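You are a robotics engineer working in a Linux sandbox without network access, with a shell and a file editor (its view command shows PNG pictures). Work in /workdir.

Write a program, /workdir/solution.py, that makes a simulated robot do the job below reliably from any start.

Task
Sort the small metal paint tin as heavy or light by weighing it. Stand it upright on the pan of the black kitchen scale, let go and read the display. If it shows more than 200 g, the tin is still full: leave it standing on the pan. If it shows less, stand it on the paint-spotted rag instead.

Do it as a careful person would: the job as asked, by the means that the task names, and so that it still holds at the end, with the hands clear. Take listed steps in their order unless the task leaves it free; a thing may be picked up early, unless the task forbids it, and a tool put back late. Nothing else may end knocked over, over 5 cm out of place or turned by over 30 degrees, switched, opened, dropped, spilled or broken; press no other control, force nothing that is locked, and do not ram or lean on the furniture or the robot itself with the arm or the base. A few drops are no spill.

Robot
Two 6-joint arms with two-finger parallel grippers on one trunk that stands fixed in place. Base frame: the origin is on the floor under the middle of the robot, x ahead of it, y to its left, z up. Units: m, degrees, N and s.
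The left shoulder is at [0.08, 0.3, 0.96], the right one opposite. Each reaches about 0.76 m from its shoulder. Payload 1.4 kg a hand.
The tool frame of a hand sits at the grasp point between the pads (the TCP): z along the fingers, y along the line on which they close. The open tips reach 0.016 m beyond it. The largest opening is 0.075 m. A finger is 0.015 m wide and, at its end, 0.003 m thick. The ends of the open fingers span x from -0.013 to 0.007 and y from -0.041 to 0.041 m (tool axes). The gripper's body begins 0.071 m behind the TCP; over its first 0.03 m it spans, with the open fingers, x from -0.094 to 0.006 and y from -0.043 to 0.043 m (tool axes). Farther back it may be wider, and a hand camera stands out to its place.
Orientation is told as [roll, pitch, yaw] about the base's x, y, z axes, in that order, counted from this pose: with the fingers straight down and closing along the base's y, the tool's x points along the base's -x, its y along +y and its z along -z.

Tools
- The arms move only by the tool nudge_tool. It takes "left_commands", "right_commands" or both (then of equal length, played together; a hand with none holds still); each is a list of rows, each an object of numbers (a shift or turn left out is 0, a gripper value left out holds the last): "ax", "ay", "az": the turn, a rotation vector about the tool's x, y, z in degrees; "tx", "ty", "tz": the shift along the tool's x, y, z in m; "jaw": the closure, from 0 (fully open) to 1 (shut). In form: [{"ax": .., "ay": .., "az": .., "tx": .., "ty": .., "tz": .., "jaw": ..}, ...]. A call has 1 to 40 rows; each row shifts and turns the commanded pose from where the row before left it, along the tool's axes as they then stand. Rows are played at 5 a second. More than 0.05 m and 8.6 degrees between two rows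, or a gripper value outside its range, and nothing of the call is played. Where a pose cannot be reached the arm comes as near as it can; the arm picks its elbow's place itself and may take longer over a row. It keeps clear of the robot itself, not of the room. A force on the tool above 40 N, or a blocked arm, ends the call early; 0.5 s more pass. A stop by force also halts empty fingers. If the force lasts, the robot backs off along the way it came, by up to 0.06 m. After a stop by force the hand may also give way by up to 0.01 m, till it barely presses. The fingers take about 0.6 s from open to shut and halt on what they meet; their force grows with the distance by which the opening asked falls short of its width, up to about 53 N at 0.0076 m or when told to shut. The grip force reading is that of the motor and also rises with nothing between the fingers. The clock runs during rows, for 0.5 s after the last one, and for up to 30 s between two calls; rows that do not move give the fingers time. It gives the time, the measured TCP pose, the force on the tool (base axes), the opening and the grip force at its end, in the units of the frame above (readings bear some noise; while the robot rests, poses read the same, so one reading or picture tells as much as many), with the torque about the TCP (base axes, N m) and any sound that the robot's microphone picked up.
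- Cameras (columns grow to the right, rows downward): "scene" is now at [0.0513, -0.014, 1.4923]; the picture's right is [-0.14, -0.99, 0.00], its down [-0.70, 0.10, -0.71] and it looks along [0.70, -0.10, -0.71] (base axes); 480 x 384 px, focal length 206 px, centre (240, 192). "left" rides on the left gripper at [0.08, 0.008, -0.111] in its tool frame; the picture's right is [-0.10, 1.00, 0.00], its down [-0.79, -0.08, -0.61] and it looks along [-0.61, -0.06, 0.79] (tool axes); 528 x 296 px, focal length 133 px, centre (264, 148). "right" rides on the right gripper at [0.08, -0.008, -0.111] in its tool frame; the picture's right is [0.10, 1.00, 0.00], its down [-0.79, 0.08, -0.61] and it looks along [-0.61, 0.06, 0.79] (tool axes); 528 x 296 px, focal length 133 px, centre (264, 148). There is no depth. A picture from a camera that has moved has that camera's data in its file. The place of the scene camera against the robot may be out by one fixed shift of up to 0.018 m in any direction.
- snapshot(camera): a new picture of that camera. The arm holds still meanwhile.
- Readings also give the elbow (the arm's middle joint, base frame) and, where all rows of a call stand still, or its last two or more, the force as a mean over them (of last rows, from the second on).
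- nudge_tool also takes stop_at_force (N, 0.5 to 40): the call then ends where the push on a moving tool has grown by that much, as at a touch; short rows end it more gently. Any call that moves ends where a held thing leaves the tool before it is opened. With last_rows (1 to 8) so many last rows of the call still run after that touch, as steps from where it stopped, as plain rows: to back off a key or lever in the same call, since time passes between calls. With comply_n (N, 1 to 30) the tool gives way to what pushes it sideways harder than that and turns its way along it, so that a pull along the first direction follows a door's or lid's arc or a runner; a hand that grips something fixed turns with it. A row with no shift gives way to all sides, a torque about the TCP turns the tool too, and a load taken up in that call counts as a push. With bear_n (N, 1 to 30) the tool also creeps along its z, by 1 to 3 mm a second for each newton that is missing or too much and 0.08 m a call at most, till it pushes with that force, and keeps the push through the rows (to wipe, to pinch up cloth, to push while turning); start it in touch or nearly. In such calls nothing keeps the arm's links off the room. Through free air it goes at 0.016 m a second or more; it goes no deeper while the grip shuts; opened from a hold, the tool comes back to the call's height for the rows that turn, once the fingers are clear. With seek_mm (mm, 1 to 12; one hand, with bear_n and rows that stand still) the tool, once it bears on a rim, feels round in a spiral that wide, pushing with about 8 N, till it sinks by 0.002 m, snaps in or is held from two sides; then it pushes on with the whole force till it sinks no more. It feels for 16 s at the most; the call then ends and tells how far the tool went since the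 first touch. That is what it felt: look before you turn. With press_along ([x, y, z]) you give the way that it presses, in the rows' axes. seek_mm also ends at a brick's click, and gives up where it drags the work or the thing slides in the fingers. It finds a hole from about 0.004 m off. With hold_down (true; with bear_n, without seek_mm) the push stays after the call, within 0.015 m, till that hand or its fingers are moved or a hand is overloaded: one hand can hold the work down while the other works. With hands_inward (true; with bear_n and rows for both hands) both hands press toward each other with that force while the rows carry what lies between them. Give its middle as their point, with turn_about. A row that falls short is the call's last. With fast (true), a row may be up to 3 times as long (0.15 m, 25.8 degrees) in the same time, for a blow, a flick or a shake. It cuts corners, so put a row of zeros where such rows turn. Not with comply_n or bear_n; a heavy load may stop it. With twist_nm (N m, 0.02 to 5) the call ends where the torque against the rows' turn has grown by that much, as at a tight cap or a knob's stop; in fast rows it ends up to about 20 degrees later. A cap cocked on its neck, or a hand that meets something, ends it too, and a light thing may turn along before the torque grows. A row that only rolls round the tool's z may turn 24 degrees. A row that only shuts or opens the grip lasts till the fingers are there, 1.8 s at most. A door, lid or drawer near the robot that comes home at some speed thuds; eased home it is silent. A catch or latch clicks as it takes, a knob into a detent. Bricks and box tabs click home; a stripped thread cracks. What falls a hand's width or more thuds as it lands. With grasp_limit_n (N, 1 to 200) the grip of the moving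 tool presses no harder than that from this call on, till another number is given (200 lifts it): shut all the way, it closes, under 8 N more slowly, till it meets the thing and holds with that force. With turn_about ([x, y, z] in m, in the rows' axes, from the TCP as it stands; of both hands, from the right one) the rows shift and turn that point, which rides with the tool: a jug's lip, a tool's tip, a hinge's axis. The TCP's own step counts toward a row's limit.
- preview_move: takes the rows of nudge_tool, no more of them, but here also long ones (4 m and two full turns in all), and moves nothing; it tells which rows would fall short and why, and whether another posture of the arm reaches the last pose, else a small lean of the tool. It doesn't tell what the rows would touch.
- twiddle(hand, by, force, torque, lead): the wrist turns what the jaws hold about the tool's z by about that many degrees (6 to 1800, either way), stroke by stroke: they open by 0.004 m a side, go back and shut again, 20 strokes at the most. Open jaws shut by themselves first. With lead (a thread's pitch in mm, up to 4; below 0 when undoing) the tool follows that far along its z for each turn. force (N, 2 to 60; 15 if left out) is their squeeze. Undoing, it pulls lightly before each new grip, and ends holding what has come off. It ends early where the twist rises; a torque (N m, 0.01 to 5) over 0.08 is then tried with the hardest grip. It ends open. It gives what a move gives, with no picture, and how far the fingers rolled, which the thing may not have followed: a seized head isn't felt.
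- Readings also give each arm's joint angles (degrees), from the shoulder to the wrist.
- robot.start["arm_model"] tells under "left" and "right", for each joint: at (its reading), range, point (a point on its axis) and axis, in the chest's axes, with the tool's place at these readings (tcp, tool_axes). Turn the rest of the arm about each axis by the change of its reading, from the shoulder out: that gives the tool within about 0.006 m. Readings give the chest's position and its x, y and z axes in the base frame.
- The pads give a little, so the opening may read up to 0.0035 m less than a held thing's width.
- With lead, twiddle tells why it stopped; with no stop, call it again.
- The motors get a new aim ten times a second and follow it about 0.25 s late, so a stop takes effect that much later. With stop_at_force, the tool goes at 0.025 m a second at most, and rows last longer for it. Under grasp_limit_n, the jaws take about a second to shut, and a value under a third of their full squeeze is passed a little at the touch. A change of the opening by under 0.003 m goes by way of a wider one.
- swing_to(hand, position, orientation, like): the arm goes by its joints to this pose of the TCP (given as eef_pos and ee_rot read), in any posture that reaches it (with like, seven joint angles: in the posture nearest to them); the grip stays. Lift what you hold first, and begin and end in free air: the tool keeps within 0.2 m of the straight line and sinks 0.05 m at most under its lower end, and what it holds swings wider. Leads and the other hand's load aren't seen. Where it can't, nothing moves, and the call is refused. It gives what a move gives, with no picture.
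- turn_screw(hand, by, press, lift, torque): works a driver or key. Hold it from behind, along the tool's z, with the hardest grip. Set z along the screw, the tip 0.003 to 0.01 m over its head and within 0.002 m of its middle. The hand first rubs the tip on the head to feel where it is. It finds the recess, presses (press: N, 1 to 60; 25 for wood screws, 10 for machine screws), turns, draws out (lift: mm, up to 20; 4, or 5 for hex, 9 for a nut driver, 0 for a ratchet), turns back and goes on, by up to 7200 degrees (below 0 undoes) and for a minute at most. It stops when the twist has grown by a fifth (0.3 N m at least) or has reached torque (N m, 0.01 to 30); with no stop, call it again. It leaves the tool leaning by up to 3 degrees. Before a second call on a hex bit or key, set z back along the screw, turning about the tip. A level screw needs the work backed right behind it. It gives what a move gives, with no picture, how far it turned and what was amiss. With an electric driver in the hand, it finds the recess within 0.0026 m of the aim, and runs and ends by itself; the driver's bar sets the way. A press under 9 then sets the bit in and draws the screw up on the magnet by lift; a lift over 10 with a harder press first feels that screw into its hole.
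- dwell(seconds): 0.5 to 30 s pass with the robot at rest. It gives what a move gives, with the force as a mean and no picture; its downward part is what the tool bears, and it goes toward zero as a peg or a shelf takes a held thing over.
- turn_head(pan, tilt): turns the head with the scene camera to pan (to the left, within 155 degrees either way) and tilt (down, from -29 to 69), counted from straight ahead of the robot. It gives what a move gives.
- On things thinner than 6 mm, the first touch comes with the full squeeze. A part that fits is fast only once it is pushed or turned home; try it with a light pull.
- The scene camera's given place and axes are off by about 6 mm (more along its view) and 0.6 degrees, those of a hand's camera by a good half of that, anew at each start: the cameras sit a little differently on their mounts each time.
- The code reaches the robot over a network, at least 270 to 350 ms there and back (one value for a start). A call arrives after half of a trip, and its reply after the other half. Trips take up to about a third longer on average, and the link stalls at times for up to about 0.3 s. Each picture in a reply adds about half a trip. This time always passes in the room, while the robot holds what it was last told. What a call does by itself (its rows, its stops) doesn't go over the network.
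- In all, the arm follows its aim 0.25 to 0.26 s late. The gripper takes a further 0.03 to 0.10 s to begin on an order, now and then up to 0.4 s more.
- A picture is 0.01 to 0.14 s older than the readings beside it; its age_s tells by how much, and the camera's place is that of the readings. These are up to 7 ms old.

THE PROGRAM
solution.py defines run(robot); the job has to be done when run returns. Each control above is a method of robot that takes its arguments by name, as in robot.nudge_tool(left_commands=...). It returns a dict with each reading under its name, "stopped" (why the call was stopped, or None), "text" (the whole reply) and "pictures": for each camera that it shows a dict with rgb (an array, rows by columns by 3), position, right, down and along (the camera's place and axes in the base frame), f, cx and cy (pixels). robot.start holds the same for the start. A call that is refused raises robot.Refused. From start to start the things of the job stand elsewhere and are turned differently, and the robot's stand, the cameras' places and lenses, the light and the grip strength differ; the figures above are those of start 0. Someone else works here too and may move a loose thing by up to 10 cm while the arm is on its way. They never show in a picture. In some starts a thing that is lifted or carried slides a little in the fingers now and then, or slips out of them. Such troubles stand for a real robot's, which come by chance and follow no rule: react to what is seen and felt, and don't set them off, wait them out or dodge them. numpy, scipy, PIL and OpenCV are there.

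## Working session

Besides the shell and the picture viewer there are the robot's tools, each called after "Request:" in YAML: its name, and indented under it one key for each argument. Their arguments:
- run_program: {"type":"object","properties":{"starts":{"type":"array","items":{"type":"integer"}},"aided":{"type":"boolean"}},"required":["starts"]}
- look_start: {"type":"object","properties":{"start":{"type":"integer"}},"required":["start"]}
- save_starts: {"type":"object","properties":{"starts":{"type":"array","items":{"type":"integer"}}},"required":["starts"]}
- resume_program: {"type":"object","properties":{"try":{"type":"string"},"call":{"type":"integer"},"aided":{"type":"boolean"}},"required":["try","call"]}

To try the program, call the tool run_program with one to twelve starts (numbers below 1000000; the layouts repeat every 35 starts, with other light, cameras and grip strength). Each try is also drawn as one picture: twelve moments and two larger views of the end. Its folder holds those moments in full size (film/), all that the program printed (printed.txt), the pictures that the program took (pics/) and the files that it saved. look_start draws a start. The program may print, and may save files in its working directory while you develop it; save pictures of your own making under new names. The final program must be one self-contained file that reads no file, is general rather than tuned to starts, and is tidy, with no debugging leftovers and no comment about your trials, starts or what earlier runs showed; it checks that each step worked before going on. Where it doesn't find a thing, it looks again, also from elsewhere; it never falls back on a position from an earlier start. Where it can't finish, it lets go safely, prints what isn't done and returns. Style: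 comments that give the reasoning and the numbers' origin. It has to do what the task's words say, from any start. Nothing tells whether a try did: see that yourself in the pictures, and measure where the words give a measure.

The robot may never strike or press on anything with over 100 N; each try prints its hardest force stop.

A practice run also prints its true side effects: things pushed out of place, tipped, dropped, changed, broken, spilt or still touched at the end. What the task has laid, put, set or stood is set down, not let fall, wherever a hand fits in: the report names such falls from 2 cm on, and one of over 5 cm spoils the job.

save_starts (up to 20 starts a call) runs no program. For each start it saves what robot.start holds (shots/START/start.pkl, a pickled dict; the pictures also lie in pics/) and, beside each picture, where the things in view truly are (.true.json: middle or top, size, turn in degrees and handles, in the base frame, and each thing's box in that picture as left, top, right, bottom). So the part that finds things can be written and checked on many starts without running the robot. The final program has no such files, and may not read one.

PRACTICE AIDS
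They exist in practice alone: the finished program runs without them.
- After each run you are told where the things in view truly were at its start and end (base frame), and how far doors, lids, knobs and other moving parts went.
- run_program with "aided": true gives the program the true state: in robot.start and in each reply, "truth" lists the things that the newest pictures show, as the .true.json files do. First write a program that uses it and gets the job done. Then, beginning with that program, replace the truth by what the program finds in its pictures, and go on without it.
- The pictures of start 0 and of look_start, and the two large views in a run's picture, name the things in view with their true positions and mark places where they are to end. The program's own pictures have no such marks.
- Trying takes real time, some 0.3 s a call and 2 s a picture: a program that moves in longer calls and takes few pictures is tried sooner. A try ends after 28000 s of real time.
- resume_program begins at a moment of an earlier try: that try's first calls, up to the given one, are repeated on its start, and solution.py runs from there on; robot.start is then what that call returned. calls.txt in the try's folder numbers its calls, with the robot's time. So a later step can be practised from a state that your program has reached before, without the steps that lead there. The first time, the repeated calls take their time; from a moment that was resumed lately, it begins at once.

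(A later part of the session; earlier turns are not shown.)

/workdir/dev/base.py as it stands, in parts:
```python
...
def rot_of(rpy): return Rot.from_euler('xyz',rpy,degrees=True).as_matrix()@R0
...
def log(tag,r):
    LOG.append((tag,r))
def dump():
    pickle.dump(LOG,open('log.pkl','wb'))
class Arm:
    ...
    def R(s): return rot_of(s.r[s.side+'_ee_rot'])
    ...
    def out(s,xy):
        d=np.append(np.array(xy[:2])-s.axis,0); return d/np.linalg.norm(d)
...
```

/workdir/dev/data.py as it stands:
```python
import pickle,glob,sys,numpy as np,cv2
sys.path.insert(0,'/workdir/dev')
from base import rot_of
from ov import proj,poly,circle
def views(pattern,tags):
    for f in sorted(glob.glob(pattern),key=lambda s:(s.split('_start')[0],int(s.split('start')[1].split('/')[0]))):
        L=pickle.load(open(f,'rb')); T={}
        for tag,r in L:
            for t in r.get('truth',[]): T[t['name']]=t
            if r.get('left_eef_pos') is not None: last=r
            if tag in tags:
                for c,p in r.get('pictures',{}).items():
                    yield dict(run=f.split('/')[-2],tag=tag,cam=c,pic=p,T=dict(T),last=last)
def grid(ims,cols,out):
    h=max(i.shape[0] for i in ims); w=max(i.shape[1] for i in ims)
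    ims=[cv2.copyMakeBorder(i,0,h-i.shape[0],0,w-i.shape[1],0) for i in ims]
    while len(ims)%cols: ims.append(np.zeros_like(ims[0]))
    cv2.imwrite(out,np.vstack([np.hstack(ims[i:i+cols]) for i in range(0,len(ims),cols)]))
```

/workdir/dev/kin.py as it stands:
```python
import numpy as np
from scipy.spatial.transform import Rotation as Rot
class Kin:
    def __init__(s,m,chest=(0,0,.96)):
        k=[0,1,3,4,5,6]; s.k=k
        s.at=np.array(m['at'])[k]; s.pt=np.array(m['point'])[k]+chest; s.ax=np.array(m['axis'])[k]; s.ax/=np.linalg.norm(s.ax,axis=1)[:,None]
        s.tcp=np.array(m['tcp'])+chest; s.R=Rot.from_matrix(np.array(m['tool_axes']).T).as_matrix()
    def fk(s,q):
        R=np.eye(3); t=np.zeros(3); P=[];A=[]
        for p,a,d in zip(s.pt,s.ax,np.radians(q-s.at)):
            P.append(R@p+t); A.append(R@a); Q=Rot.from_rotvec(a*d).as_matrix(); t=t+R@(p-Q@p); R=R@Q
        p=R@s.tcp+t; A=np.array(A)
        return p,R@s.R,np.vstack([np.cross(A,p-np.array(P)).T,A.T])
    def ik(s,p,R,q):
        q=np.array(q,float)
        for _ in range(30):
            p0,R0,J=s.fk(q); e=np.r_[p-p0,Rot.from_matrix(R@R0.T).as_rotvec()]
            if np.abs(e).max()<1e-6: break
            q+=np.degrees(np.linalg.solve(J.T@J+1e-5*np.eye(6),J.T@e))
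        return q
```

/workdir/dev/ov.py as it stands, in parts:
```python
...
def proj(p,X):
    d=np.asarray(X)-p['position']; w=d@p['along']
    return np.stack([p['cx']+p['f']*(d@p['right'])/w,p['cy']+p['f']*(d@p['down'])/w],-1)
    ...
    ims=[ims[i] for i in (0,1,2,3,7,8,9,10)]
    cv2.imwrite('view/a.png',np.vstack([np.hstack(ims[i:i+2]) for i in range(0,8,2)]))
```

```bash
cd /workdir; cat > dev/fr.py <<'E'
import pickle,sys,numpy as np
sys.path.insert(0,'dev')
from kin import Kin
from base import rot_of
from scipy.spatial.transform import Rotation as Rot
np.set_printoptions(precision=2,suppress=True,linewidth=200)
D=[]
for st in (5,7,16):
    L=pickle.load(open(f'runs/008_start{st}/calls.pkl','rb'))
    s0=L[0][2]
    for side in ('left','right'):
        K=Kin(s0['arm_model'][side]); p=np.array(s0[side+'_eef_pos']); R=rot_of(s0[side+'_ee_rot']); qc=np.array(s0[side+'_joint angles'])[K.k]; qm=qc.copy()
        rec=[]
        for n,kw,r in L[1:]:
            rows=kw.get(side+'_commands')
            if not rows: continue
            for w in rows:
                p=p+R@[w.get('tx',0),w.get('ty',0),w.get('tz',0)]; R=R@Rot.from_rotvec([w.get('ax',0),w.get('ay',0),w.get('az',0)],degrees=True).as_matrix()
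            pm=np.array(r[side+'_eef_pos']); Rm=rot_of(r[side+'_ee_rot'])
            q1=K.ik(p,R,qc); m1=K.ik(pm,Rm,qm)
            rec.append((q1,m1,q1-qc,m1-qm,pm-p,'reach' in r['text'],np.array(r[side+'_joint angles'])[K.k]))
            qc,qm=q1,m1
        D.append((st,side,rec))
pickle.dump(D,open('/tmp/fr.pkl','wb'))
for st,side,rec in D[:2]:
    print(st,side)
    for q1,m1,dc,dm,e,rc,ja in rec: print(dc,'lag',q1-m1,'e',(e*1000).round(0),'R' if rc else '')
E
python dev/fr.py
```

```text
5 left
[ -0.29 -53.49  29.33 -20.84   0.41   0.31] lag [-0.26 -0.14  0.09 -0.15  0.02 -0.18] e [-0. -1. -0.] 
[ 17.71  20.94 -18.3   -8.49   0.09  -0.18] lag [ 0.02  0.56 -0.68 -0.23 -0.33 -0.36] e [-3.  2. -2.] 
[ -0.05  26.73 -31.29   0.76  -0.34  -0.08] lag [-0.09  0.41 -0.28  0.12 -0.52 -0.17] e [-1.  1.  2.] 
[-0.4  -2.7   5.57 -2.87 -0.29  0.08] lag [-0.22 -1.16  0.5  -0.49 -0.42 -0.17] e [ 1. -1. -8.] 
[ 2.98  7.6  -9.06 -2.88  0.18  0.02] lag [ 0.03  0.89 -1.18 -0.01 -0.16 -0.17] e [-4.  2. -0.] 
[ 0.17 -4.43  7.65 -1.95  0.18 -0.02] lag [ 0.22 -0.96  0.41 -0.38  0.19 -0.01] e [ 2.  1. -7.] 
[ 5.95 -1.16 -0.67  1.31  0.45  0.11] lag [ 0.12 -0.76 -0.43  0.45  0.03 -0.03] e [ 2.  0. -9.] 
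[-0.16 -0.25  2.87 -2.63 -0.26  0.03] lag [ 0.02 -0.58  0.23 -0.41 -0.08  0.02] e [ 1.  0. -5.] 
[ -3.18  13.34 -22.28  10.42  -0.14   0.08] lag [ 0.1   1.05 -1.12  0.5   0.21  0.2 ] e [-2.  2.  4.] 
[ 0.09  0.28 -0.63  1.2   0.32  0.15] lag [ 0.04  0.99 -1.25  1.05 -0.01  0.32] e [-1.  1.  4.] 
[  3.93   7.05 -14.7   10.55  -0.3    0.14] lag [ 0.14  1.13 -1.17  0.74 -0.15  0.15] e [-1.  3.  5.] 
[ 0.19  0.13 -0.35  0.14 -0.06 -0.19] lag [ 0.29  1.21 -1.36  0.76 -0.04 -0.06] e [-0.  4.  5.] 
[  1.26  -6.3   16.19 -10.05   0.1   -0.21] lag [ 0.05 -0.72  0.02 -0.14 -0.2  -0.09] e [ 1.  1. -7.] 
[-0.23 -1.68  0.89 -0.67 -0.15 -0.03] lag [ 0.   -0.7  -0.07  0.06 -0.27 -0.13] e [ 1.  0. -7.] 
[-8.35 -4.67  1.46  5.53 -0.18 -0.02] lag [-0.21 -0.95  0.14  0.33 -0.16 -0.01] e [ 2. -3. -7.] 
[ 0.62 -3.01  3.88 -0.02  0.23  0.09] lag [ 0.13 -0.63  0.43  0.17 -0.18 -0.04] e [ 3.  1. -2.] 
[ -3.21 -12.37  22.44 -11.93  -0.05  -0.03] lag [-0.09 -0.66  0.67 -0.81  0.02  0.05] e [ 0. -1. -3.] 
[-0.3  -0.06  0.41 -1.11  0.23  0.1 ] lag [ 0.03 -0.48  0.29 -0.59  0.27  0.16] e [-0. -0. -4.] 
[  4.05  24.77 -39.55  16.61   0.24   0.05] lag [ 0.16  0.59 -0.09 -0.14 -0.04  0.02] e [-1.  2.  5.] 
[ 0.18 -3.19  6.26 -1.24 -0.3  -0.08] lag [ 0.22 -0.89 -0.07  0.14 -0.08 -0.01] e [ 3.  2. -9.] 
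[  0.96 -22.67  31.03 -12.3   -0.03  -0.04] lag [ 0.08 -0.36 -0.29  0.17 -0.09 -0.1 ] e [ 1.  1. -5.] 
[ 1.19  3.74 -3.04  2.13  0.   -0.09] lag [ 0.22  0.47 -0.5   0.37 -0.09 -0.04] e [-0.  2.  1.] 
[-2.4  -7.45 11.72 -6.88 -0.    0.06] lag [-0.06 -0.51  0.18 -0.03 -0.07  0.03] e [ 1. -1. -3.] 
[-0.29  0.34 -0.98  0.11 -0.    0.07] lag [-0.11 -0.23 -0.58  0.01 -0.01  0.01] e [-1. -0. -6.] 
[ 1.95 -7.53  6.31  4.16  0.09 -0.04] lag [ 0.09 -0.67  0.66  0.26  0.12 -0.01] e [ 4. -1.  1.] 
[ 0.64 -0.38  0.95  0.7   0.11  0.02] lag [ 0.05 -0.37  0.36  0.52 -0.05  0.02] e [ 3. -1.  1.] 
[ 3.65  6.32 -2.73 -8.37 -0.17  0.06] lag [-0.05  0.45 -0.41 -0.5  -0.3  -0.18] e [-3.  2. -1.] 
[-26.91 -32.8   26.05  16.72  -0.28  -0.07] lag [ 0.26 -0.8   0.98  0.22 -0.07 -0.14] e [5. 1. 3.] 
5 right
[ -0.3  -53.49  29.13 -20.45  -0.4    0.2 ] lag [ 0.04 -0.29  0.58 -0.5   0.14  0.24] e [ 0. -0.  1.] 
[ 17.19  17.23 -13.91 -10.53   0.18   0.15] lag [ 0.13  0.47 -0.33 -0.86 -0.28 -0.45] e [-4. -3. -2.] 
[  3.78  26.12 -25.11  -7.02  -0.37  -0.54] lag [ 0.09  0.63 -0.97  0.12 -0.42 -0.28] e [-2. -3. -1.] 
[ 1.52  0.54 -1.41  1.93 -0.22  0.09] lag [ 0.19  0.27 -0.3   0.17 -0.16 -0.2 ] e [ 0. -2.  1.] 
[  0.47 -18.96  15.07   8.91   0.23   0.05] lag [ 0.33 -0.68  0.38  0.56  0.29 -0.03] e [ 4.  0. -1.] 
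[ 0.78 -3.85  3.6  -0.13  0.5   0.23] lag [ 0.28 -0.6   0.54 -0.16  0.45  0.25] e [ 2.  0. -1.] 
[  0.48  41.38 -49.85   5.73   0.     0.14] lag [ 0.33  0.61 -0.45  0.49  0.3   0.18] e [ 1. -3.  4.] 
[ 0.38 -5.22 10.69 -5.84 -0.01  0.06] lag [ 0.33 -1.37  0.64 -0.79  0.12  0.2 ] e [  3.  -2. -11.] 
[ -2.66 -11.46  13.15  -2.42  -0.23   0.06] lag [-0.21 -0.78  0.48 -0.66  0.04  0.16] e [-0.  2. -5.] 
[ 1.23  0.34  2.11 -1.88 -0.01 -0.1 ] lag [ 0.45 -0.52 -0.03 -0.36  0.08  0.02] e [ 1. -4. -6.] 
[ 3.35 -0.85  0.91 -0.05  0.06 -0.16] lag [ 0.23 -1.15  0.96 -0.59  0.16 -0.13] e [ 3. -0. -5.] 
[-0.24 -0.28 -0.05  1.61  0.04 -0.11] lag [ 0.15 -1.06  0.54  0.    0.23 -0.14] e [ 3.  1. -5.] 
[ -0.72 -15.39  17.98   0.33   0.08   0.  ] lag [-0.08 -0.69  0.24  0.16  0.19 -0.09] e [ 2.  2. -3.] 
[-0.24 -1.12  1.42 -0.07 -0.06  0.03] lag [-0.19 -0.91  0.93 -0.28  0.07 -0.1 ] e [ 2.  3. -1.] 
[  1.37  28.74 -42.06  14.24  -0.1   -0.  ] lag [ 0.12  0.56 -0.19  0.08 -0.2  -0.08] e [-0. -2.  4.] 
[ 0.95 -1.6   3.9  -0.45 -0.29  0.01] lag [ 0.19 -1.    0.13 -0.23  0.    0.01] e [ 2. -1. -9.] 
[-2.84  5.29 -8.67  0.61  0.15  0.12] lag [ 0.05  0.15  0.15 -0.08  0.16  0.13] e [-0. -0.  2.] 
[ 0.16 -0.24  2.89 -1.26  0.21  0.09] lag [ 0.01 -0.31  0.27 -0.04  0.03  0.03] e [ 1.  0. -1.] 
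[  2.38 -15.01  22.95  -8.21  -0.11  -0.1 ] lag [ 0.44 -1.01  0.88 -0.83  0.04  0.03] e [ 3. -3. -5.] 
[ 0.95 -0.25  2.64 -2.23  0.01 -0.01] lag [ 0.3  -0.87  0.26 -0.38 -0.03 -0.05] e [ 2. -2. -7.] 
[-0.81 -6.54  5.08 -0.09 -0.1  -0.06] lag [-0.11 -0.46  0.21 -0.1   0.03  0.01] e [ 1.  1. -3.] 
[-2.52  1.19 -1.03  0.48  0.05  0.06] lag [-0.11  0.45 -0.4  -0.06  0.09  0.09] e [-2.  0.  1.] 
[  1.38 -18.08  21.99 -10.23   0.12   0.07] lag [ 0.12 -0.66  0.55 -0.72 -0.05 -0.09] e [ 1. -1. -3.] 
[ 0.22 -0.04 -0.18 -0.6  -0.17 -0.18] lag [ 0.24 -0.55  0.1  -0.71 -0.05 -0.16] e [ 0. -2. -5.] 
[ -0.46  16.98 -17.94   6.63   0.02  -0.05] lag [-0.13  0.94 -1.31  0.98 -0.26 -0.17] e [-2. -0.  1.] 
[-1.05  0.7   0.9  -1.61 -0.21 -0.02] lag [-0.34  0.64 -0.44 -0.2  -0.1   0.02] e [-4.  1.  2.] 
[ -7.5   23.32 -34.3    9.01   0.19   0.22] lag [-0.3   1.2  -1.64  1.08 -0.15 -0.08] e [-3.  2.  3.] 
[   83.5    638.19  2290.81 -2551.67    59.73  -994.23] lag [  280.75   396.57  2228.91 -2347.44   420.47  -814.16] e [5. 1. 3.] 
```

```bash
cd /workdir; cat > /tmp/v1.py <<'E'
import sys; sys.path.insert(0,'/workdir/dev')
from data import *
ims=[]
for v in views('runs/007_start0/log.pkl',['scene','scene2','scene3']):
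    im=cv2.cvtColor(v['pic']['rgb'],cv2.COLOR_RGB2BGR)[60:260,110:370]
    ims.append(cv2.resize(im,None,fx=2,fy=2,interpolation=cv2.INTER_CUBIC))
for v in views('runs/007_start0/log.pkl',['above','mouth','shut','over','out']):
    im=cv2.cvtColor(v['pic']['rgb'],cv2.COLOR_RGB2BGR)[::-1,::-1].copy(); cv2.putText(im,v['tag'],(5,20),0,.7,(0,0,255),2); ims.append(im)
print(len(ims))
grid(ims[:9],3,'view/a.png')
E
python /tmp/v1.py; cat dev/ov.py | head -30
```

```text
8
import pickle,sys,numpy as np,cv2
def proj(p,X):
    d=np.asarray(X)-p['position']; w=d@p['along']
    return np.stack([p['cx']+p['f']*(d@p['right'])/w,p['cy']+p['f']*(d@p['down'])/w],-1)
def poly(im,uv,k,col,closed=True):
    cv2.polylines(im,[np.round((uv*k-0.5)*16).astype(np.int32)],closed,col,1,cv2.LINE_AA,4)
def circle(c,r,z,n=60):
    a=np.linspace(0,2*np.pi,n); return np.stack([c[0]+r*np.cos(a),c[1]+r*np.sin(a),np.full(n,z)],-1)
if __name__=='__main__':
    sys.path.insert(0,'dev'); from base import rot_of
    L=pickle.load(open(sys.argv[1],'rb')); ims=[]; k=2
    T={t['name']:t for t in L[0][1]['truth']}
    for tag,r in L:
        if r.get('left_eef_pos') is not None: last=r
        for c,p in r.get('pictures',{}).items():
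            if c=='scene': continue
            if tag!='start': print(tag,c,list(r.keys()),[t for t in r['truth'] if 'tin' in t['name']])
            im=cv2.resize(p['rgb'][:,:,::-1],None,fx=k,fy=k,interpolation=cv2.INTER_CUBIC)
            t=T['small enamel tin']['centre']
            for z in (0.87,0.945): poly(im,proj(p,circle(t,0.036,z)),k,(0,255,0))
            s=np.array(T['kitchen scale']['centre'])
            poly(im,proj(p,s+np.array([[.11,.085,.009],[.11,-.085,.009],[-.11,-.085,.009],[-.11,.085,.009]])),k,(0,255,0))
            P=np.array(last[c+'_eef_pos']); R=rot_of(last[c+'_ee_rot'])
            print('  cam in tool',(R.T@(p['position']-P)).round(4),(R.T@np.array([p['right'],p['down'],p['along']]).T).T.round(3).tolist())
            for y in (-1,1): poly(im,proj(p,P+np.array([[0.007,y*.038,.016],[-.013,y*.038,.016],[-.013,y*.041,.016],[.007,y*.041,.016]])@R.T),k,(0,0,255))
            ims.append(im)
    ims=[ims[i] for i in (0,1,2,3,7,8,9,10)]
    cv2.imwrite('view/a.png',np.vstack([np.hstack(ims[i:i+2]) for i in range(0,8,2)]))
```

View /workdir/view/a.png

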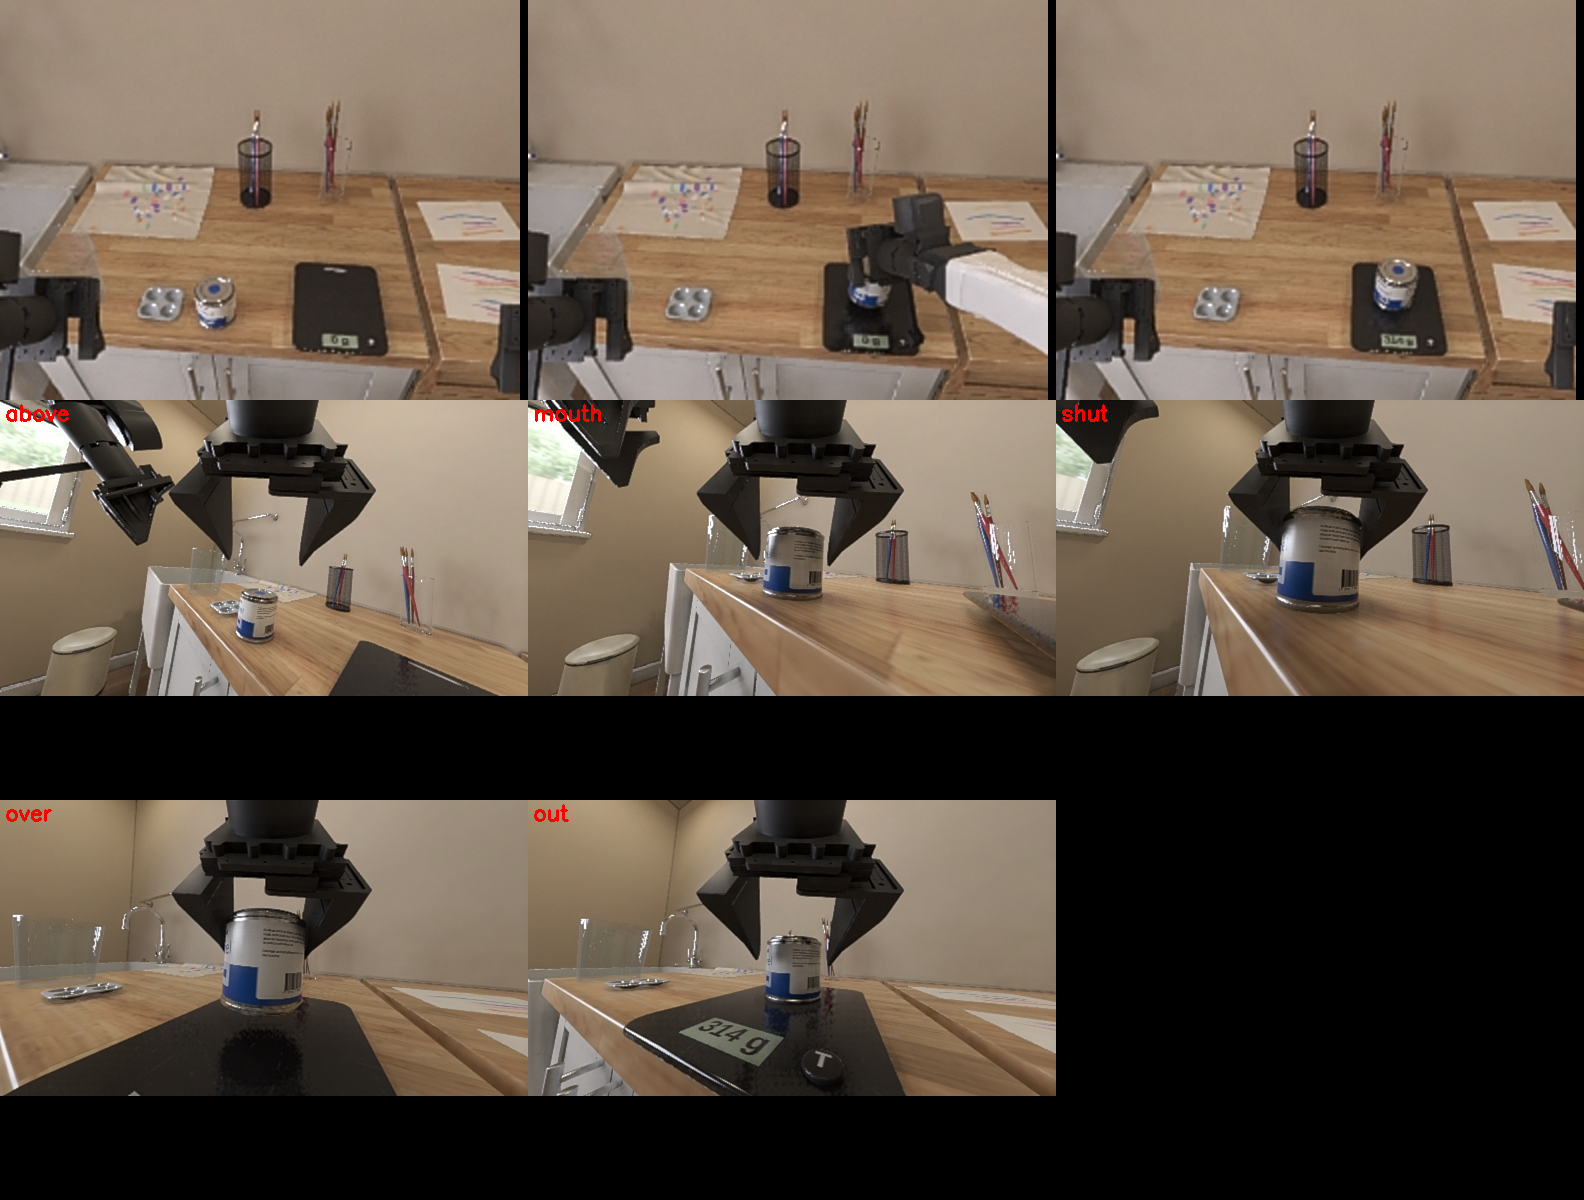

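Request:
save_starts:
  starts: [35,36,37,38,39,40,41,42,43,44,45,46,47,48,49,50,51,52,53,54]

```text
shots/35: start.pkl, pics/000_scene.true.json, pics/000_right.true.json, pics/000_left.true.json
shots/36: start.pkl, pics/000_scene.true.json, pics/000_right.true.json, pics/000_left.true.json
shots/37: start.pkl, pics/000_scene.true.json, pics/000_right.true.json, pics/000_left.true.json
shots/38: start.pkl, pics/000_scene.true.json, pics/000_right.true.json, pics/000_left.true.json
shots/39: start.pkl, pics/000_scene.true.json, pics/000_right.true.json, pics/000_left.true.json
shots/40: start.pkl, pics/000_scene.true.json, pics/000_right.true.json, pics/000_left.true.json
shots/41: start.pkl, pics/000_scene.true.json, pics/000_right.true.json, pics/000_left.true.json
shots/42: start.pkl, pics/000_scene.true.json, pics/000_right.true.json, pics/000_left.true.json
shots/43: start.pkl, pics/000_scene.true.json, pics/000_right.true.json, pics/000_left.true.json
shots/44: start.pkl, pics/000_scene.true.json, pics/000_right.true.json, pics/000_left.true.json
shots/45: start.pkl, pics/000_scene.true.json, pics/000_right.true.json, pics/000_left.true.json
shots/46: start.pkl, pics/000_scene.true.json, pics/000_right.true.json, pics/000_left.true.json
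shots/47: start.pkl, pics/000_scene.true.json, pics/000_right.true.json, pics/000_left.true.json
shots/48: start.pkl, pics/000_scene.true.json, pics/000_right.true.json, pics/000_left.true.json
shots/49: start.pkl, pics/000_scene.true.json, pics/000_right.true.json, pics/000_left.true.json
shots/50: start.pkl, pics/000_scene.true.json, pics/000_right.true.json, pics/000_left.true.json
shots/51: start.pkl, pics/000_scene.true.json, pics/000_right.true.json, pics/000_left.true.json
shots/52: start.pkl, pics/000_scene.true.json, pics/000_right.true.json, pics/000_left.true.json
shots/53: start.pkl, pics/000_scene.true.json, pics/000_right.true.json, pics/000_left.true.json
shots/54: start.pkl, pics/000_scene.true.json, pics/000_right.true.json, pics/000_left.true.json
```

```bash
cd /workdir; cat > /tmp/v2.py <<'E'
import pickle,glob,numpy as np
np.set_printoptions(precision=3,suppress=True,linewidth=200)
for f in sorted(glob.glob('runs/00[3-7]*/log.pkl')):
    L=pickle.load(open(f,'rb')); first={}; out=[]
    for tag,r in L:
        for t in r.get('truth',[]):
            c=np.array(t.get('centre',t.get('top',[0,0,0])))
            if t['name'] not in first: first[t['name']]=c
            elif np.linalg.norm(c-first[t['name']])>.01: out.append((tag,t['name'],c-first[t['name']])); first[t['name']]=c
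    print(f,out[:3])
import json
for s in (0,35):
    print(json.load(open(f'shots/{s}/pics/000_scene.true.json')))
m=pickle.load(open('shots/0/start.pkl','rb'))['arm_model']['left']
for k in m: print(k,np.array(m[k]))
E
python /tmp/v2.py
```

```text
runs/005_start0/log.pkl [('scale', 'art brush', array([ 0.036, -0.18 ,  0.018])), ('snap', 'art brush', array([-0.036,  0.18 , -0.018])), ('snap', 'art brush', array([ 0.036, -0.18 ,  0.018]))]
runs/006_start1/log.pkl [('mid', 'art brush', array([ 0.  , -0.01,  0.  ])), ('mid', 'art brush', array([0.  , 0.01, 0.  ])), ('mid', 'art brush', array([ 0.  , -0.01,  0.  ]))]
runs/006_start11/log.pkl [('near', 'art brush', array([ 0.  , -0.01,  0.  ])), ('near', 'art brush', array([0.  , 0.01, 0.  ])), ('near', 'art brush', array([ 0.  , -0.01,  0.  ]))]
runs/006_start14/log.pkl [('mid', 'art brush', array([ 0.003, -0.182,  0.016])), ('mid', 'art brush', array([-0.003,  0.172, -0.016])), ('mid', 'art brush', array([ 0.003, -0.172,  0.016]))]
runs/006_start15/log.pkl [('above', 'art brush', array([0.  , 0.01, 0.  ])), ('above', 'art brush', array([ 0.  , -0.01,  0.  ])), ('above', 'art brush', array([0.  , 0.01, 0.  ]))]
runs/006_start2/log.pkl [('above', 'art brush', array([ 0.  , -0.01,  0.  ])), ('above', 'art brush', array([0.  , 0.01, 0.  ])), ('above', 'art brush', array([ 0.  , -0.01,  0.  ]))]
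runs/006_start4/log.pkl [('scale', 'art brush', array([0.01 , 0.007, 0.002])), ('scale', 'art brush', array([ 0.017, -0.005,  0.   ])), ('scale', 'art brush', array([ 0.006, -0.01 ,  0.   ]))]
runs/006_start6/log.pkl [('above', 'art brush', array([0.  , 0.01, 0.  ])), ('above', 'art brush', array([ 0.003, -0.182,  0.016])), ('above', 'art brush', array([-0.003,  0.172, -0.016]))]
runs/006_start9/log.pkl [('above', 'art brush', array([ 0.003, -0.182,  0.016])), ('above', 'art brush', array([0.027, 0.002, 0.002])), ('above', 'art brush', array([ 0.006, -0.01 ,  0.   ]))]
runs/007_start0/log.pkl [('lift', 'small enamel tin', array([-0.009, -0.009,  0.003])), ('lift', 'lid', array([-0.007, -0.007,  0.003])), ('settle', 'small enamel tin', array([0.008, 0.008, 0.036]))]
runs/007_start4/log.pkl [('lift', 'small enamel tin', array([-0.009, -0.007,  0.014])), ('lift', 'lid', array([-0.007, -0.005,  0.014])), ('settle', 'small enamel tin', array([ 0.01 ,  0.01 , -0.014]))]
{'time_s': 0.0, 'things': [{'name': 'small enamel tin', 'centre': [0.535, 0.139, 0.905], 'size': [0.072, 0.072, 0.071], 'yaw': -119.0, 'tilt': 0, 'foot_top_z': [0.87, 0.941], 'box': [168, 205, 193, 233]}, {'name': 'kitchen scale pan', 'top': [0.584, -0.09, 0.888], 'size': [0.146, 0.14], 'yaw': -90.0}, {'name': 'paint palette', 'centre': [0.546, 0.25, 0.875], 'size': [0.08, 0.08, 0.011], 'yaw': 0.0, 'tilt': 0, 'foot_top_z': [0.87, 0.881], 'box': [141, 215, 164, 235]}, {'name': 'kitchen scale tare button', 'centre': [0.48, -0.145, 0.889], 'handles': [[0.48, -0.145, 0.891]], 'moves': 'slides', 'axis': [0.0, 0.0, -1.0], 'now': -0.0, 'shut_open': [0.0, 0.002]}, {'name': 'measuring jug', 'centre': [0.546, 0.43, 0.942], 'size': [0.173, 0.12, 0.145], 'yaw': 90.0, 'tilt': 0, 'foot_top_z': [0.87, 1.015], 'handles': [[0.546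, 0.51, 0.95]], 'box': [70, 219, 102, 243]}, {'name': 'lid', 'centre': [0.535, 0.139, 0.943], 'size': [0.071, 0.071, 0.004], 'yaw': -119.0, 'tilt': 0, 'foot_top_z': [0.942, 0.945], 'box': [169, 205, 188, 220]}, {'name': 'painted sheet', 'centre': [0.63, -0.41, 0.87], 'corners': [[0.564, -0.3, 0.87], [0.549, -0.51, 0.87], [0.696, -0.52, 0.87], [0.711, -0.31, 0.871]], 'top_z': 0.871, 'own_corners': [[0.696, -0.52, 0.87], [0.711, -0.31, 0.871], [0.564, -0.3, 0.87], [0.549, -0.51, 0.87]], 'lies_open': 1.0, 'box': [286, 181, 344, 206]}, {'name': 'kitchen scale', 'centre': [0.566, -0.09, 0.879], 'size': [0.17, 0.22, 0.018], 'yaw': -90.0, 'tilt': 0, 'foot_top_z': [0.87, 0.888], 'box': [219, 188, 269, 235]}, {'name': 'left cupboard door', 'centre': [0.509, 0.349, 0.491], 'handles': [[0.462, 0.187, 0.707]], 'moves': 'turns', 'axis': [0.0, 0.0, -1.0], 'pivot': [0.5, 0.548, 0.49], 'now': 0.0, 'shut_open': [0.0, 108.0], 'box': [75, 246, 204, 311]}, {'name': 'top drawer', 'centre': [0.694, -0.57, 0.744], 'handles': [[0.476, -0.57, 0.759]], 'moves': 'slides', 'axis': [-1.0, 0.0, 0.0], 'now': 0.0, 'shut_open': [0.0, 0.445], 'box': [284, 218, 401, 244]}]}
{'time_s': 0.0, 'things': [{'name': 'small enamel tin', 'centre': [0.535, 0.139, 0.905], 'size': [0.072, 0.072, 0.071], 'yaw': -119.0, 'tilt': 0, 'foot_top_z': [0.87, 0.941], 'box': [191, 202, 215, 232]}, {'name': 'kitchen scale pan', 'top': [0.584, -0.09, 0.888], 'size': [0.146, 0.14], 'yaw': -90.0}, {'name': 'paint palette', 'centre': [0.546, 0.25, 0.875], 'size': [0.08, 0.08, 0.011], 'yaw': 0.0, 'tilt': 0, 'foot_top_z': [0.87, 0.881], 'box': [162, 210, 186, 228]}, {'name': 'kitchen scale tare button', 'centre': [0.48, -0.145, 0.889], 'handles': [[0.48, -0.145, 0.891]], 'moves': 'slides', 'axis': [0.0, 0.0, -1.0], 'now': -0.0, 'shut_open':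 [0.0, 0.002]}, {'name': 'measuring jug', 'centre': [0.546, 0.43, 0.942], 'size': [0.173, 0.12, 0.145], 'yaw': 90.0, 'tilt': 0, 'foot_top_z': [0.87, 1.015], 'handles': [[0.546, 0.51, 0.95]], 'box': [100, 207, 123, 231]}, {'name': 'lid', 'centre': [0.535, 0.139, 0.943], 'size': [0.071, 0.071, 0.004], 'yaw': -119.0, 'tilt': 0, 'foot_top_z': [0.942, 0.945], 'box': [192, 202, 212, 218]}, {'name': 'painted sheet', 'centre': [0.63, -0.41, 0.87], 'corners': [[0.564, -0.3, 0.87], [0.549, -0.51, 0.87], [0.696, -0.52, 0.87], [0.711, -0.31, 0.871]], 'top_z': 0.871, 'own_corners': [[0.696, -0.52, 0.87], [0.711, -0.31, 0.871], [0.564, -0.3, 0.87], [0.549, -0.51, 0.87]], 'lies_open': 1.0, 'box': [322, 191, 391, 225]}, {'name': 'kitchen scale', 'centre': [0.566, -0.09, 0.879], 'size': [0.17, 0.22, 0.018], 'yaw': -90.0, 'tilt': 0, 'foot_top_z': [0.87, 0.888], 'box': [246, 192, 299, 243]}, {'name': 'left cupboard door', 'centre': [0.509, 0.349, 0.491], 'handles': [[0.462, 0.187, 0.707]], 'moves': 'turns', 'axis': [0.0, 0.0, -1.0], 'pivot': [0.5, 0.548, 0.49], 'now': 0.0, 'shut_open': [0.0, 108.0], 'box': [94, 243, 215, 305]}, {'name': 'top drawer', 'centre': [0.694, -0.57, 0.744], 'handles': [[0.476, -0.57, 0.759]], 'moves': 'slides', 'axis': [-1.0, 0.0, 0.0], 'now': 0.0, 'shut_open': [0.0, 0.445], 'box': [312, 239, 425, 263]}]}
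at [-0.36 26.58  0.   93.18 59.64 89.56 -0.43]
range [[-148.  173.]
 [ -88.  118.]
 [   0.    0.]
 [   2.  175.]
 [ -88.   88.]
 [   2.  178.]
 [-118.  118.]]
point [[ 0.06   0.3   -0.041]
 [ 0.08   0.3    0.   ]
 [ 0.08   0.3    0.   ]
 [ 0.198  0.301  0.236]
 [ 0.441  0.302  0.167]
 [ 0.481  0.303  0.093]
 [ 0.442  0.302  0.057]]
axis [[ 0.     0.    -1.   ]
 [-0.006  1.     0.   ]
 [ 0.     0.     0.   ]
 [-0.006  1.     0.   ]
 [-0.006  1.     0.   ]
 [ 1.     0.006  0.01 ]
 [-0.011  0.008  1.   ]]
slides [False False False False False False False]
tcp [ 0.399  0.301 -0.074]
tool_axes [[-1.     0.001 -0.011]
 [ 0.001  1.    -0.008]
 [ 0.011 -0.008 -1.   ]]
```

```bash
cd /workdir; cat > /tmp/v3.py <<'E'
import sys; sys.path.insert(0,'/workdir/dev')
from data import *
from PIL import Image,ImageDraw,ImageFont
ims=[]
for v in list(views('runs/007_start0/log.pkl',['out','read']))+list(views('runs/006_*/log.pkl',['scale','scale2']))[:6]:
    p=v['pic']; c=np.array(v['T']['kitchen scale']['centre']); 
    u,w=np.meshgrid(np.linspace(.12,-.12,480),np.linspace(.14,-.14,560))
    X=np.dstack([c[0]+w,c[1]+u,np.full_like(u,.888)])
    uv=(proj(p,X)-.5).astype('f4')
    ims.append(cv2.resize(cv2.remap(p['rgb'][:,:,::-1],uv,None,cv2.INTER_CUBIC),None,fx=.75,fy=.75))
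grid(ims,4,'view/a.png')
E
python /tmp/v3.py; fc-list | head
```

```text
bash: fc-list: command not found
```

View /workdir/view/a.png

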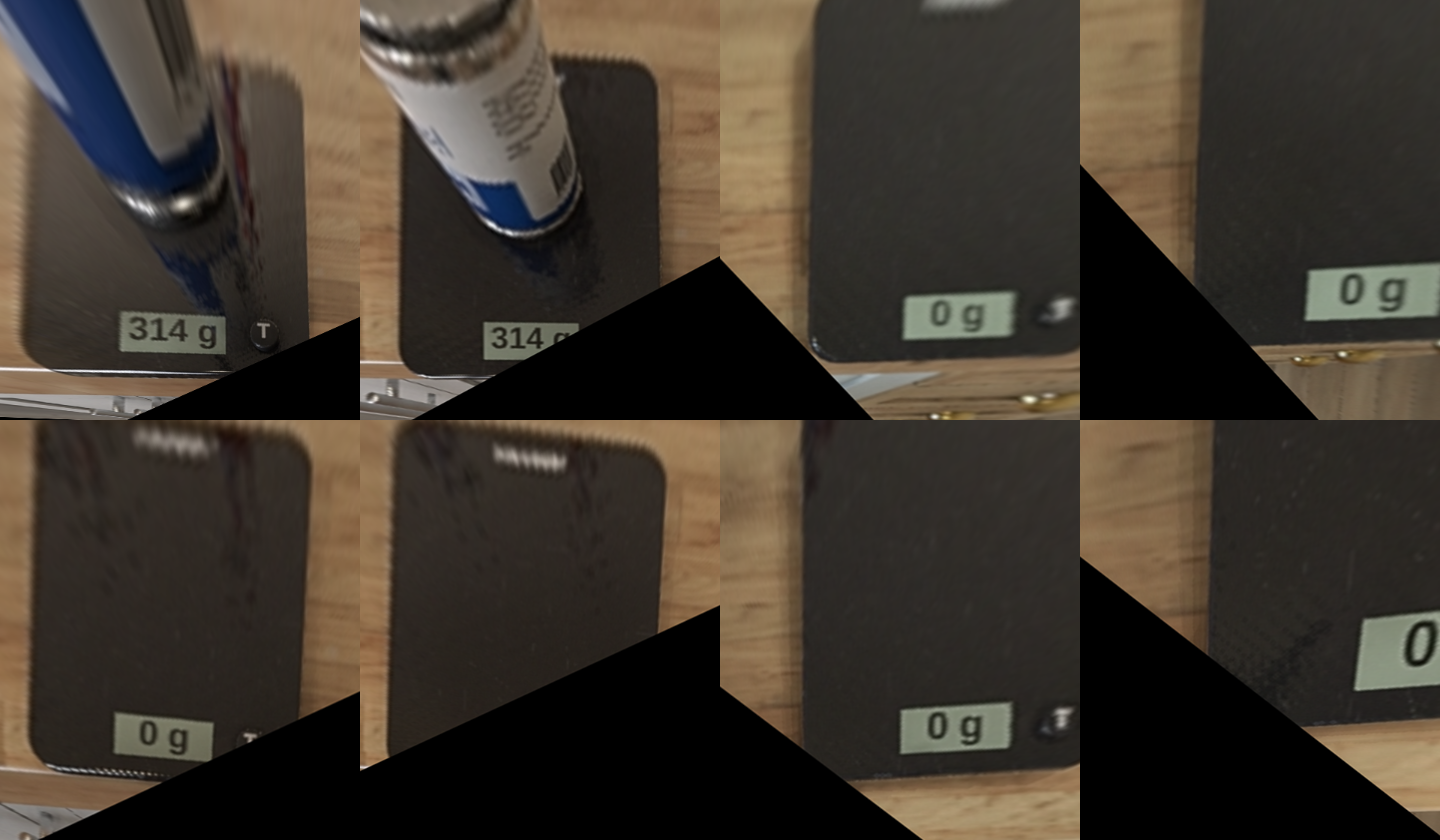

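```bash
cd /workdir; cat > /tmp/v4.py <<'E'
import pickle,sys,json,numpy as np
sys.path.insert(0,'dev')
from kin import Kin
from base import rot_of
np.set_printoptions(precision=3,suppress=True,linewidth=200)
s0=pickle.load(open('shots/0/start.pkl','rb'))
K=Kin(s0['arm_model']['left'])
def reach(tilt,z,el=18):
    q=K.at.copy(); last=0
    for r in np.arange(.4,.8,.002):
        q=K.ik(np.array([.06+r,.3,z]),rot_of([0,-tilt,0]),q)
        if q[2]<el or abs(q[3])>86: return last,q
        last=r
for t in (35,40,45,50,55,58,60,65):
    print(t,[round(reach(t,z)[0],3) for z in (.917,.94,.965,.99)],reach(t,.965)[1], round(reach(t,.965,5)[0],3))
for s in range(25):
    T={t['name']:t for c in ('scene','left','right') for t in json.load(open(f'shots/{s}/pics/000_{c}.true.json'))['things']}
    try: tin=np.array(T['small enamel tin']['centre'][:2]); pan=np.array(T['kitchen scale pan']['top'][:2])
    except KeyError: print(s,'?'); continue
    o=[]
    for y in (.3,-.3):
        a=np.array([.06,y]); d=(tin-a)/np.linalg.norm(tin-a); cam=tin-.17*d-(pan-[.018,0]); cam2=tin-.13*d-(pan-[.018,0])
        gap=min(np.linalg.norm(np.maximum(np.abs(c)-[.11,.085],0)) for c in (cam,cam2))
        o.append('%.3f %.3f gap %.3f'%(np.linalg.norm(tin-a),np.linalg.norm(pan-a),gap))
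    print(s,tin,pan,'L',o[0],'R',o[1])
E
python /tmp/v4.py
```

```text
35 [np.float64(0.604), np.float64(0.598), np.float64(0.584), np.float64(0.57)] [ 0.004 64.989 11.601 68.406 90.007 -0.   ] 0.594
40 [np.float64(0.632), np.float64(0.618), np.float64(0.608), np.float64(0.598)] [ 0.004 65.738 12.547 61.711 90.007 -0.   ] 0.62
45 [np.float64(0.648), np.float64(0.64), np.float64(0.63), np.float64(0.62)] [ 0.004 65.135 16.495 53.369 90.007 -0.   ] 0.632
50 [np.float64(0.67), np.float64(0.662), np.float64(0.654), np.float64(0.642)] [ 0.004 68.176 13.576 48.245 90.008 -0.001] 0.67
55 [np.float64(0.69), np.float64(0.684), np.float64(0.674), np.float64(0.664)] [ 0.004 69.74  13.741 41.515 90.008 -0.001] 0.676
58 [np.float64(0.7), np.float64(0.694), np.float64(0.686), np.float64(0.678)] [ 0.004 70.144 15.125 36.729 90.008 -0.001] 0.69
60 [np.float64(0.708), np.float64(0.702), np.float64(0.694), np.float64(0.686)] [ 0.004 71.577 13.741 34.679 90.008 -0.001] 0.696
65 [np.float64(0.724), np.float64(0.72), np.float64(0.712), np.float64(0.704)] [ 0.004 71.893 17.074 26.032 90.008 -0.001] 0.722
0 [0.535 0.139] [ 0.584 -0.09 ] L 0.502 0.653 gap 0.191 R 0.647 0.565 gap 0.054
1 [0.609 0.094] [ 0.587 -0.14 ] L 0.586 0.687 gap 0.195 R 0.676 0.551 gap 0.050
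2 [0.678 0.141] [ 0.637 -0.04 ] L 0.638 0.670 gap 0.128 R 0.759 0.633 gap 0.000
3 [0.698 0.101] [ 0.738 -0.128] L 0.668 0.802 gap 0.186 R 0.754 0.699 gap 0.077
4 [0.507 0.09 ] [ 0.688 -0.159] L 0.494 0.778 gap 0.278 R 0.593 0.644 gap 0.170
5 [0.6   0.185] [ 0.621 -0.04 ] L 0.552 0.656 gap 0.168 R 0.726 0.618 gap 0.033
6 [ 0.608 -0.075] [ 0.688 -0.218] L 0.664 0.814 gap 0.144 R 0.592 0.633 gap 0.073
7 [0.553 0.121] [ 0.573 -0.04 ] L 0.524 0.615 gap 0.121 R 0.648 0.575 gap 0.000
8 [0.541 0.055] [ 0.688 -0.104] L 0.540 0.747 gap 0.189 R 0.598 0.658 gap 0.124
9 [0.679 0.052] [ 0.688 -0.139] L 0.667 0.766 gap 0.154 R 0.712 0.648 gap 0.036
10 [0.618 0.1  ] [ 0.605 -0.14 ] L 0.593 0.700 gap 0.199 R 0.687 0.568 gap 0.056
11 [0.578 0.208] [0.688 0.016] L 0.526 0.689 gap 0.170 R 0.726 0.703 gap 0.077
12 [0.53  0.062] [ 0.613 -0.09 ] L 0.527 0.677 gap 0.144 R 0.593 0.592 gap 0.058
13 [0.593 0.004] [ 0.688 -0.174] L 0.610 0.787 gap 0.176 R 0.614 0.641 gap 0.085
14 [0.668 0.06 ] [ 0.639 -0.09 ] L 0.654 0.698 gap 0.113 R 0.707 0.616 gap 0.000
15 [0.625 0.234] [0.688 0.031] L 0.569 0.683 gap 0.148 R 0.777 0.710 gap 0.041
16 [0.6  0.11] [ 0.589 -0.04 ] L 0.572 0.629 gap 0.108 R 0.678 0.589 gap 0.000
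17 [0.747 0.17 ] [ 0.695 -0.04 ] L 0.699 0.720 gap 0.149 R 0.832 0.686 gap 0.029
18 [ 0.659 -0.016] [ 0.688 -0.191] L 0.677 0.797 gap 0.152 R 0.663 0.637 gap 0.039
19 [0.624 0.105] [ 0.688 -0.039] L 0.597 0.714 gap 0.117 R 0.694 0.680 gap 0.042
20 [0.651 0.127] [ 0.605 -0.09 ] L 0.616 0.670 gap 0.169 R 0.729 0.584 gap 0.032
21 [0.571 0.052] [ 0.622 -0.14 ] L 0.568 0.714 gap 0.169 R 0.621 0.584 gap 0.045
22 [0.532 0.089] [ 0.688 -0.09 ] L 0.517 0.739 gap 0.208 R 0.612 0.662 gap 0.129
23 [0.529 0.105] [ 0.688 -0.053] L 0.508 0.720 gap 0.195 R 0.620 0.675 gap 0.129
24 [0.512 0.148] [ 0.688 -0.097] L 0.477 0.743 gap 0.264 R 0.636 0.660 gap 0.156
```

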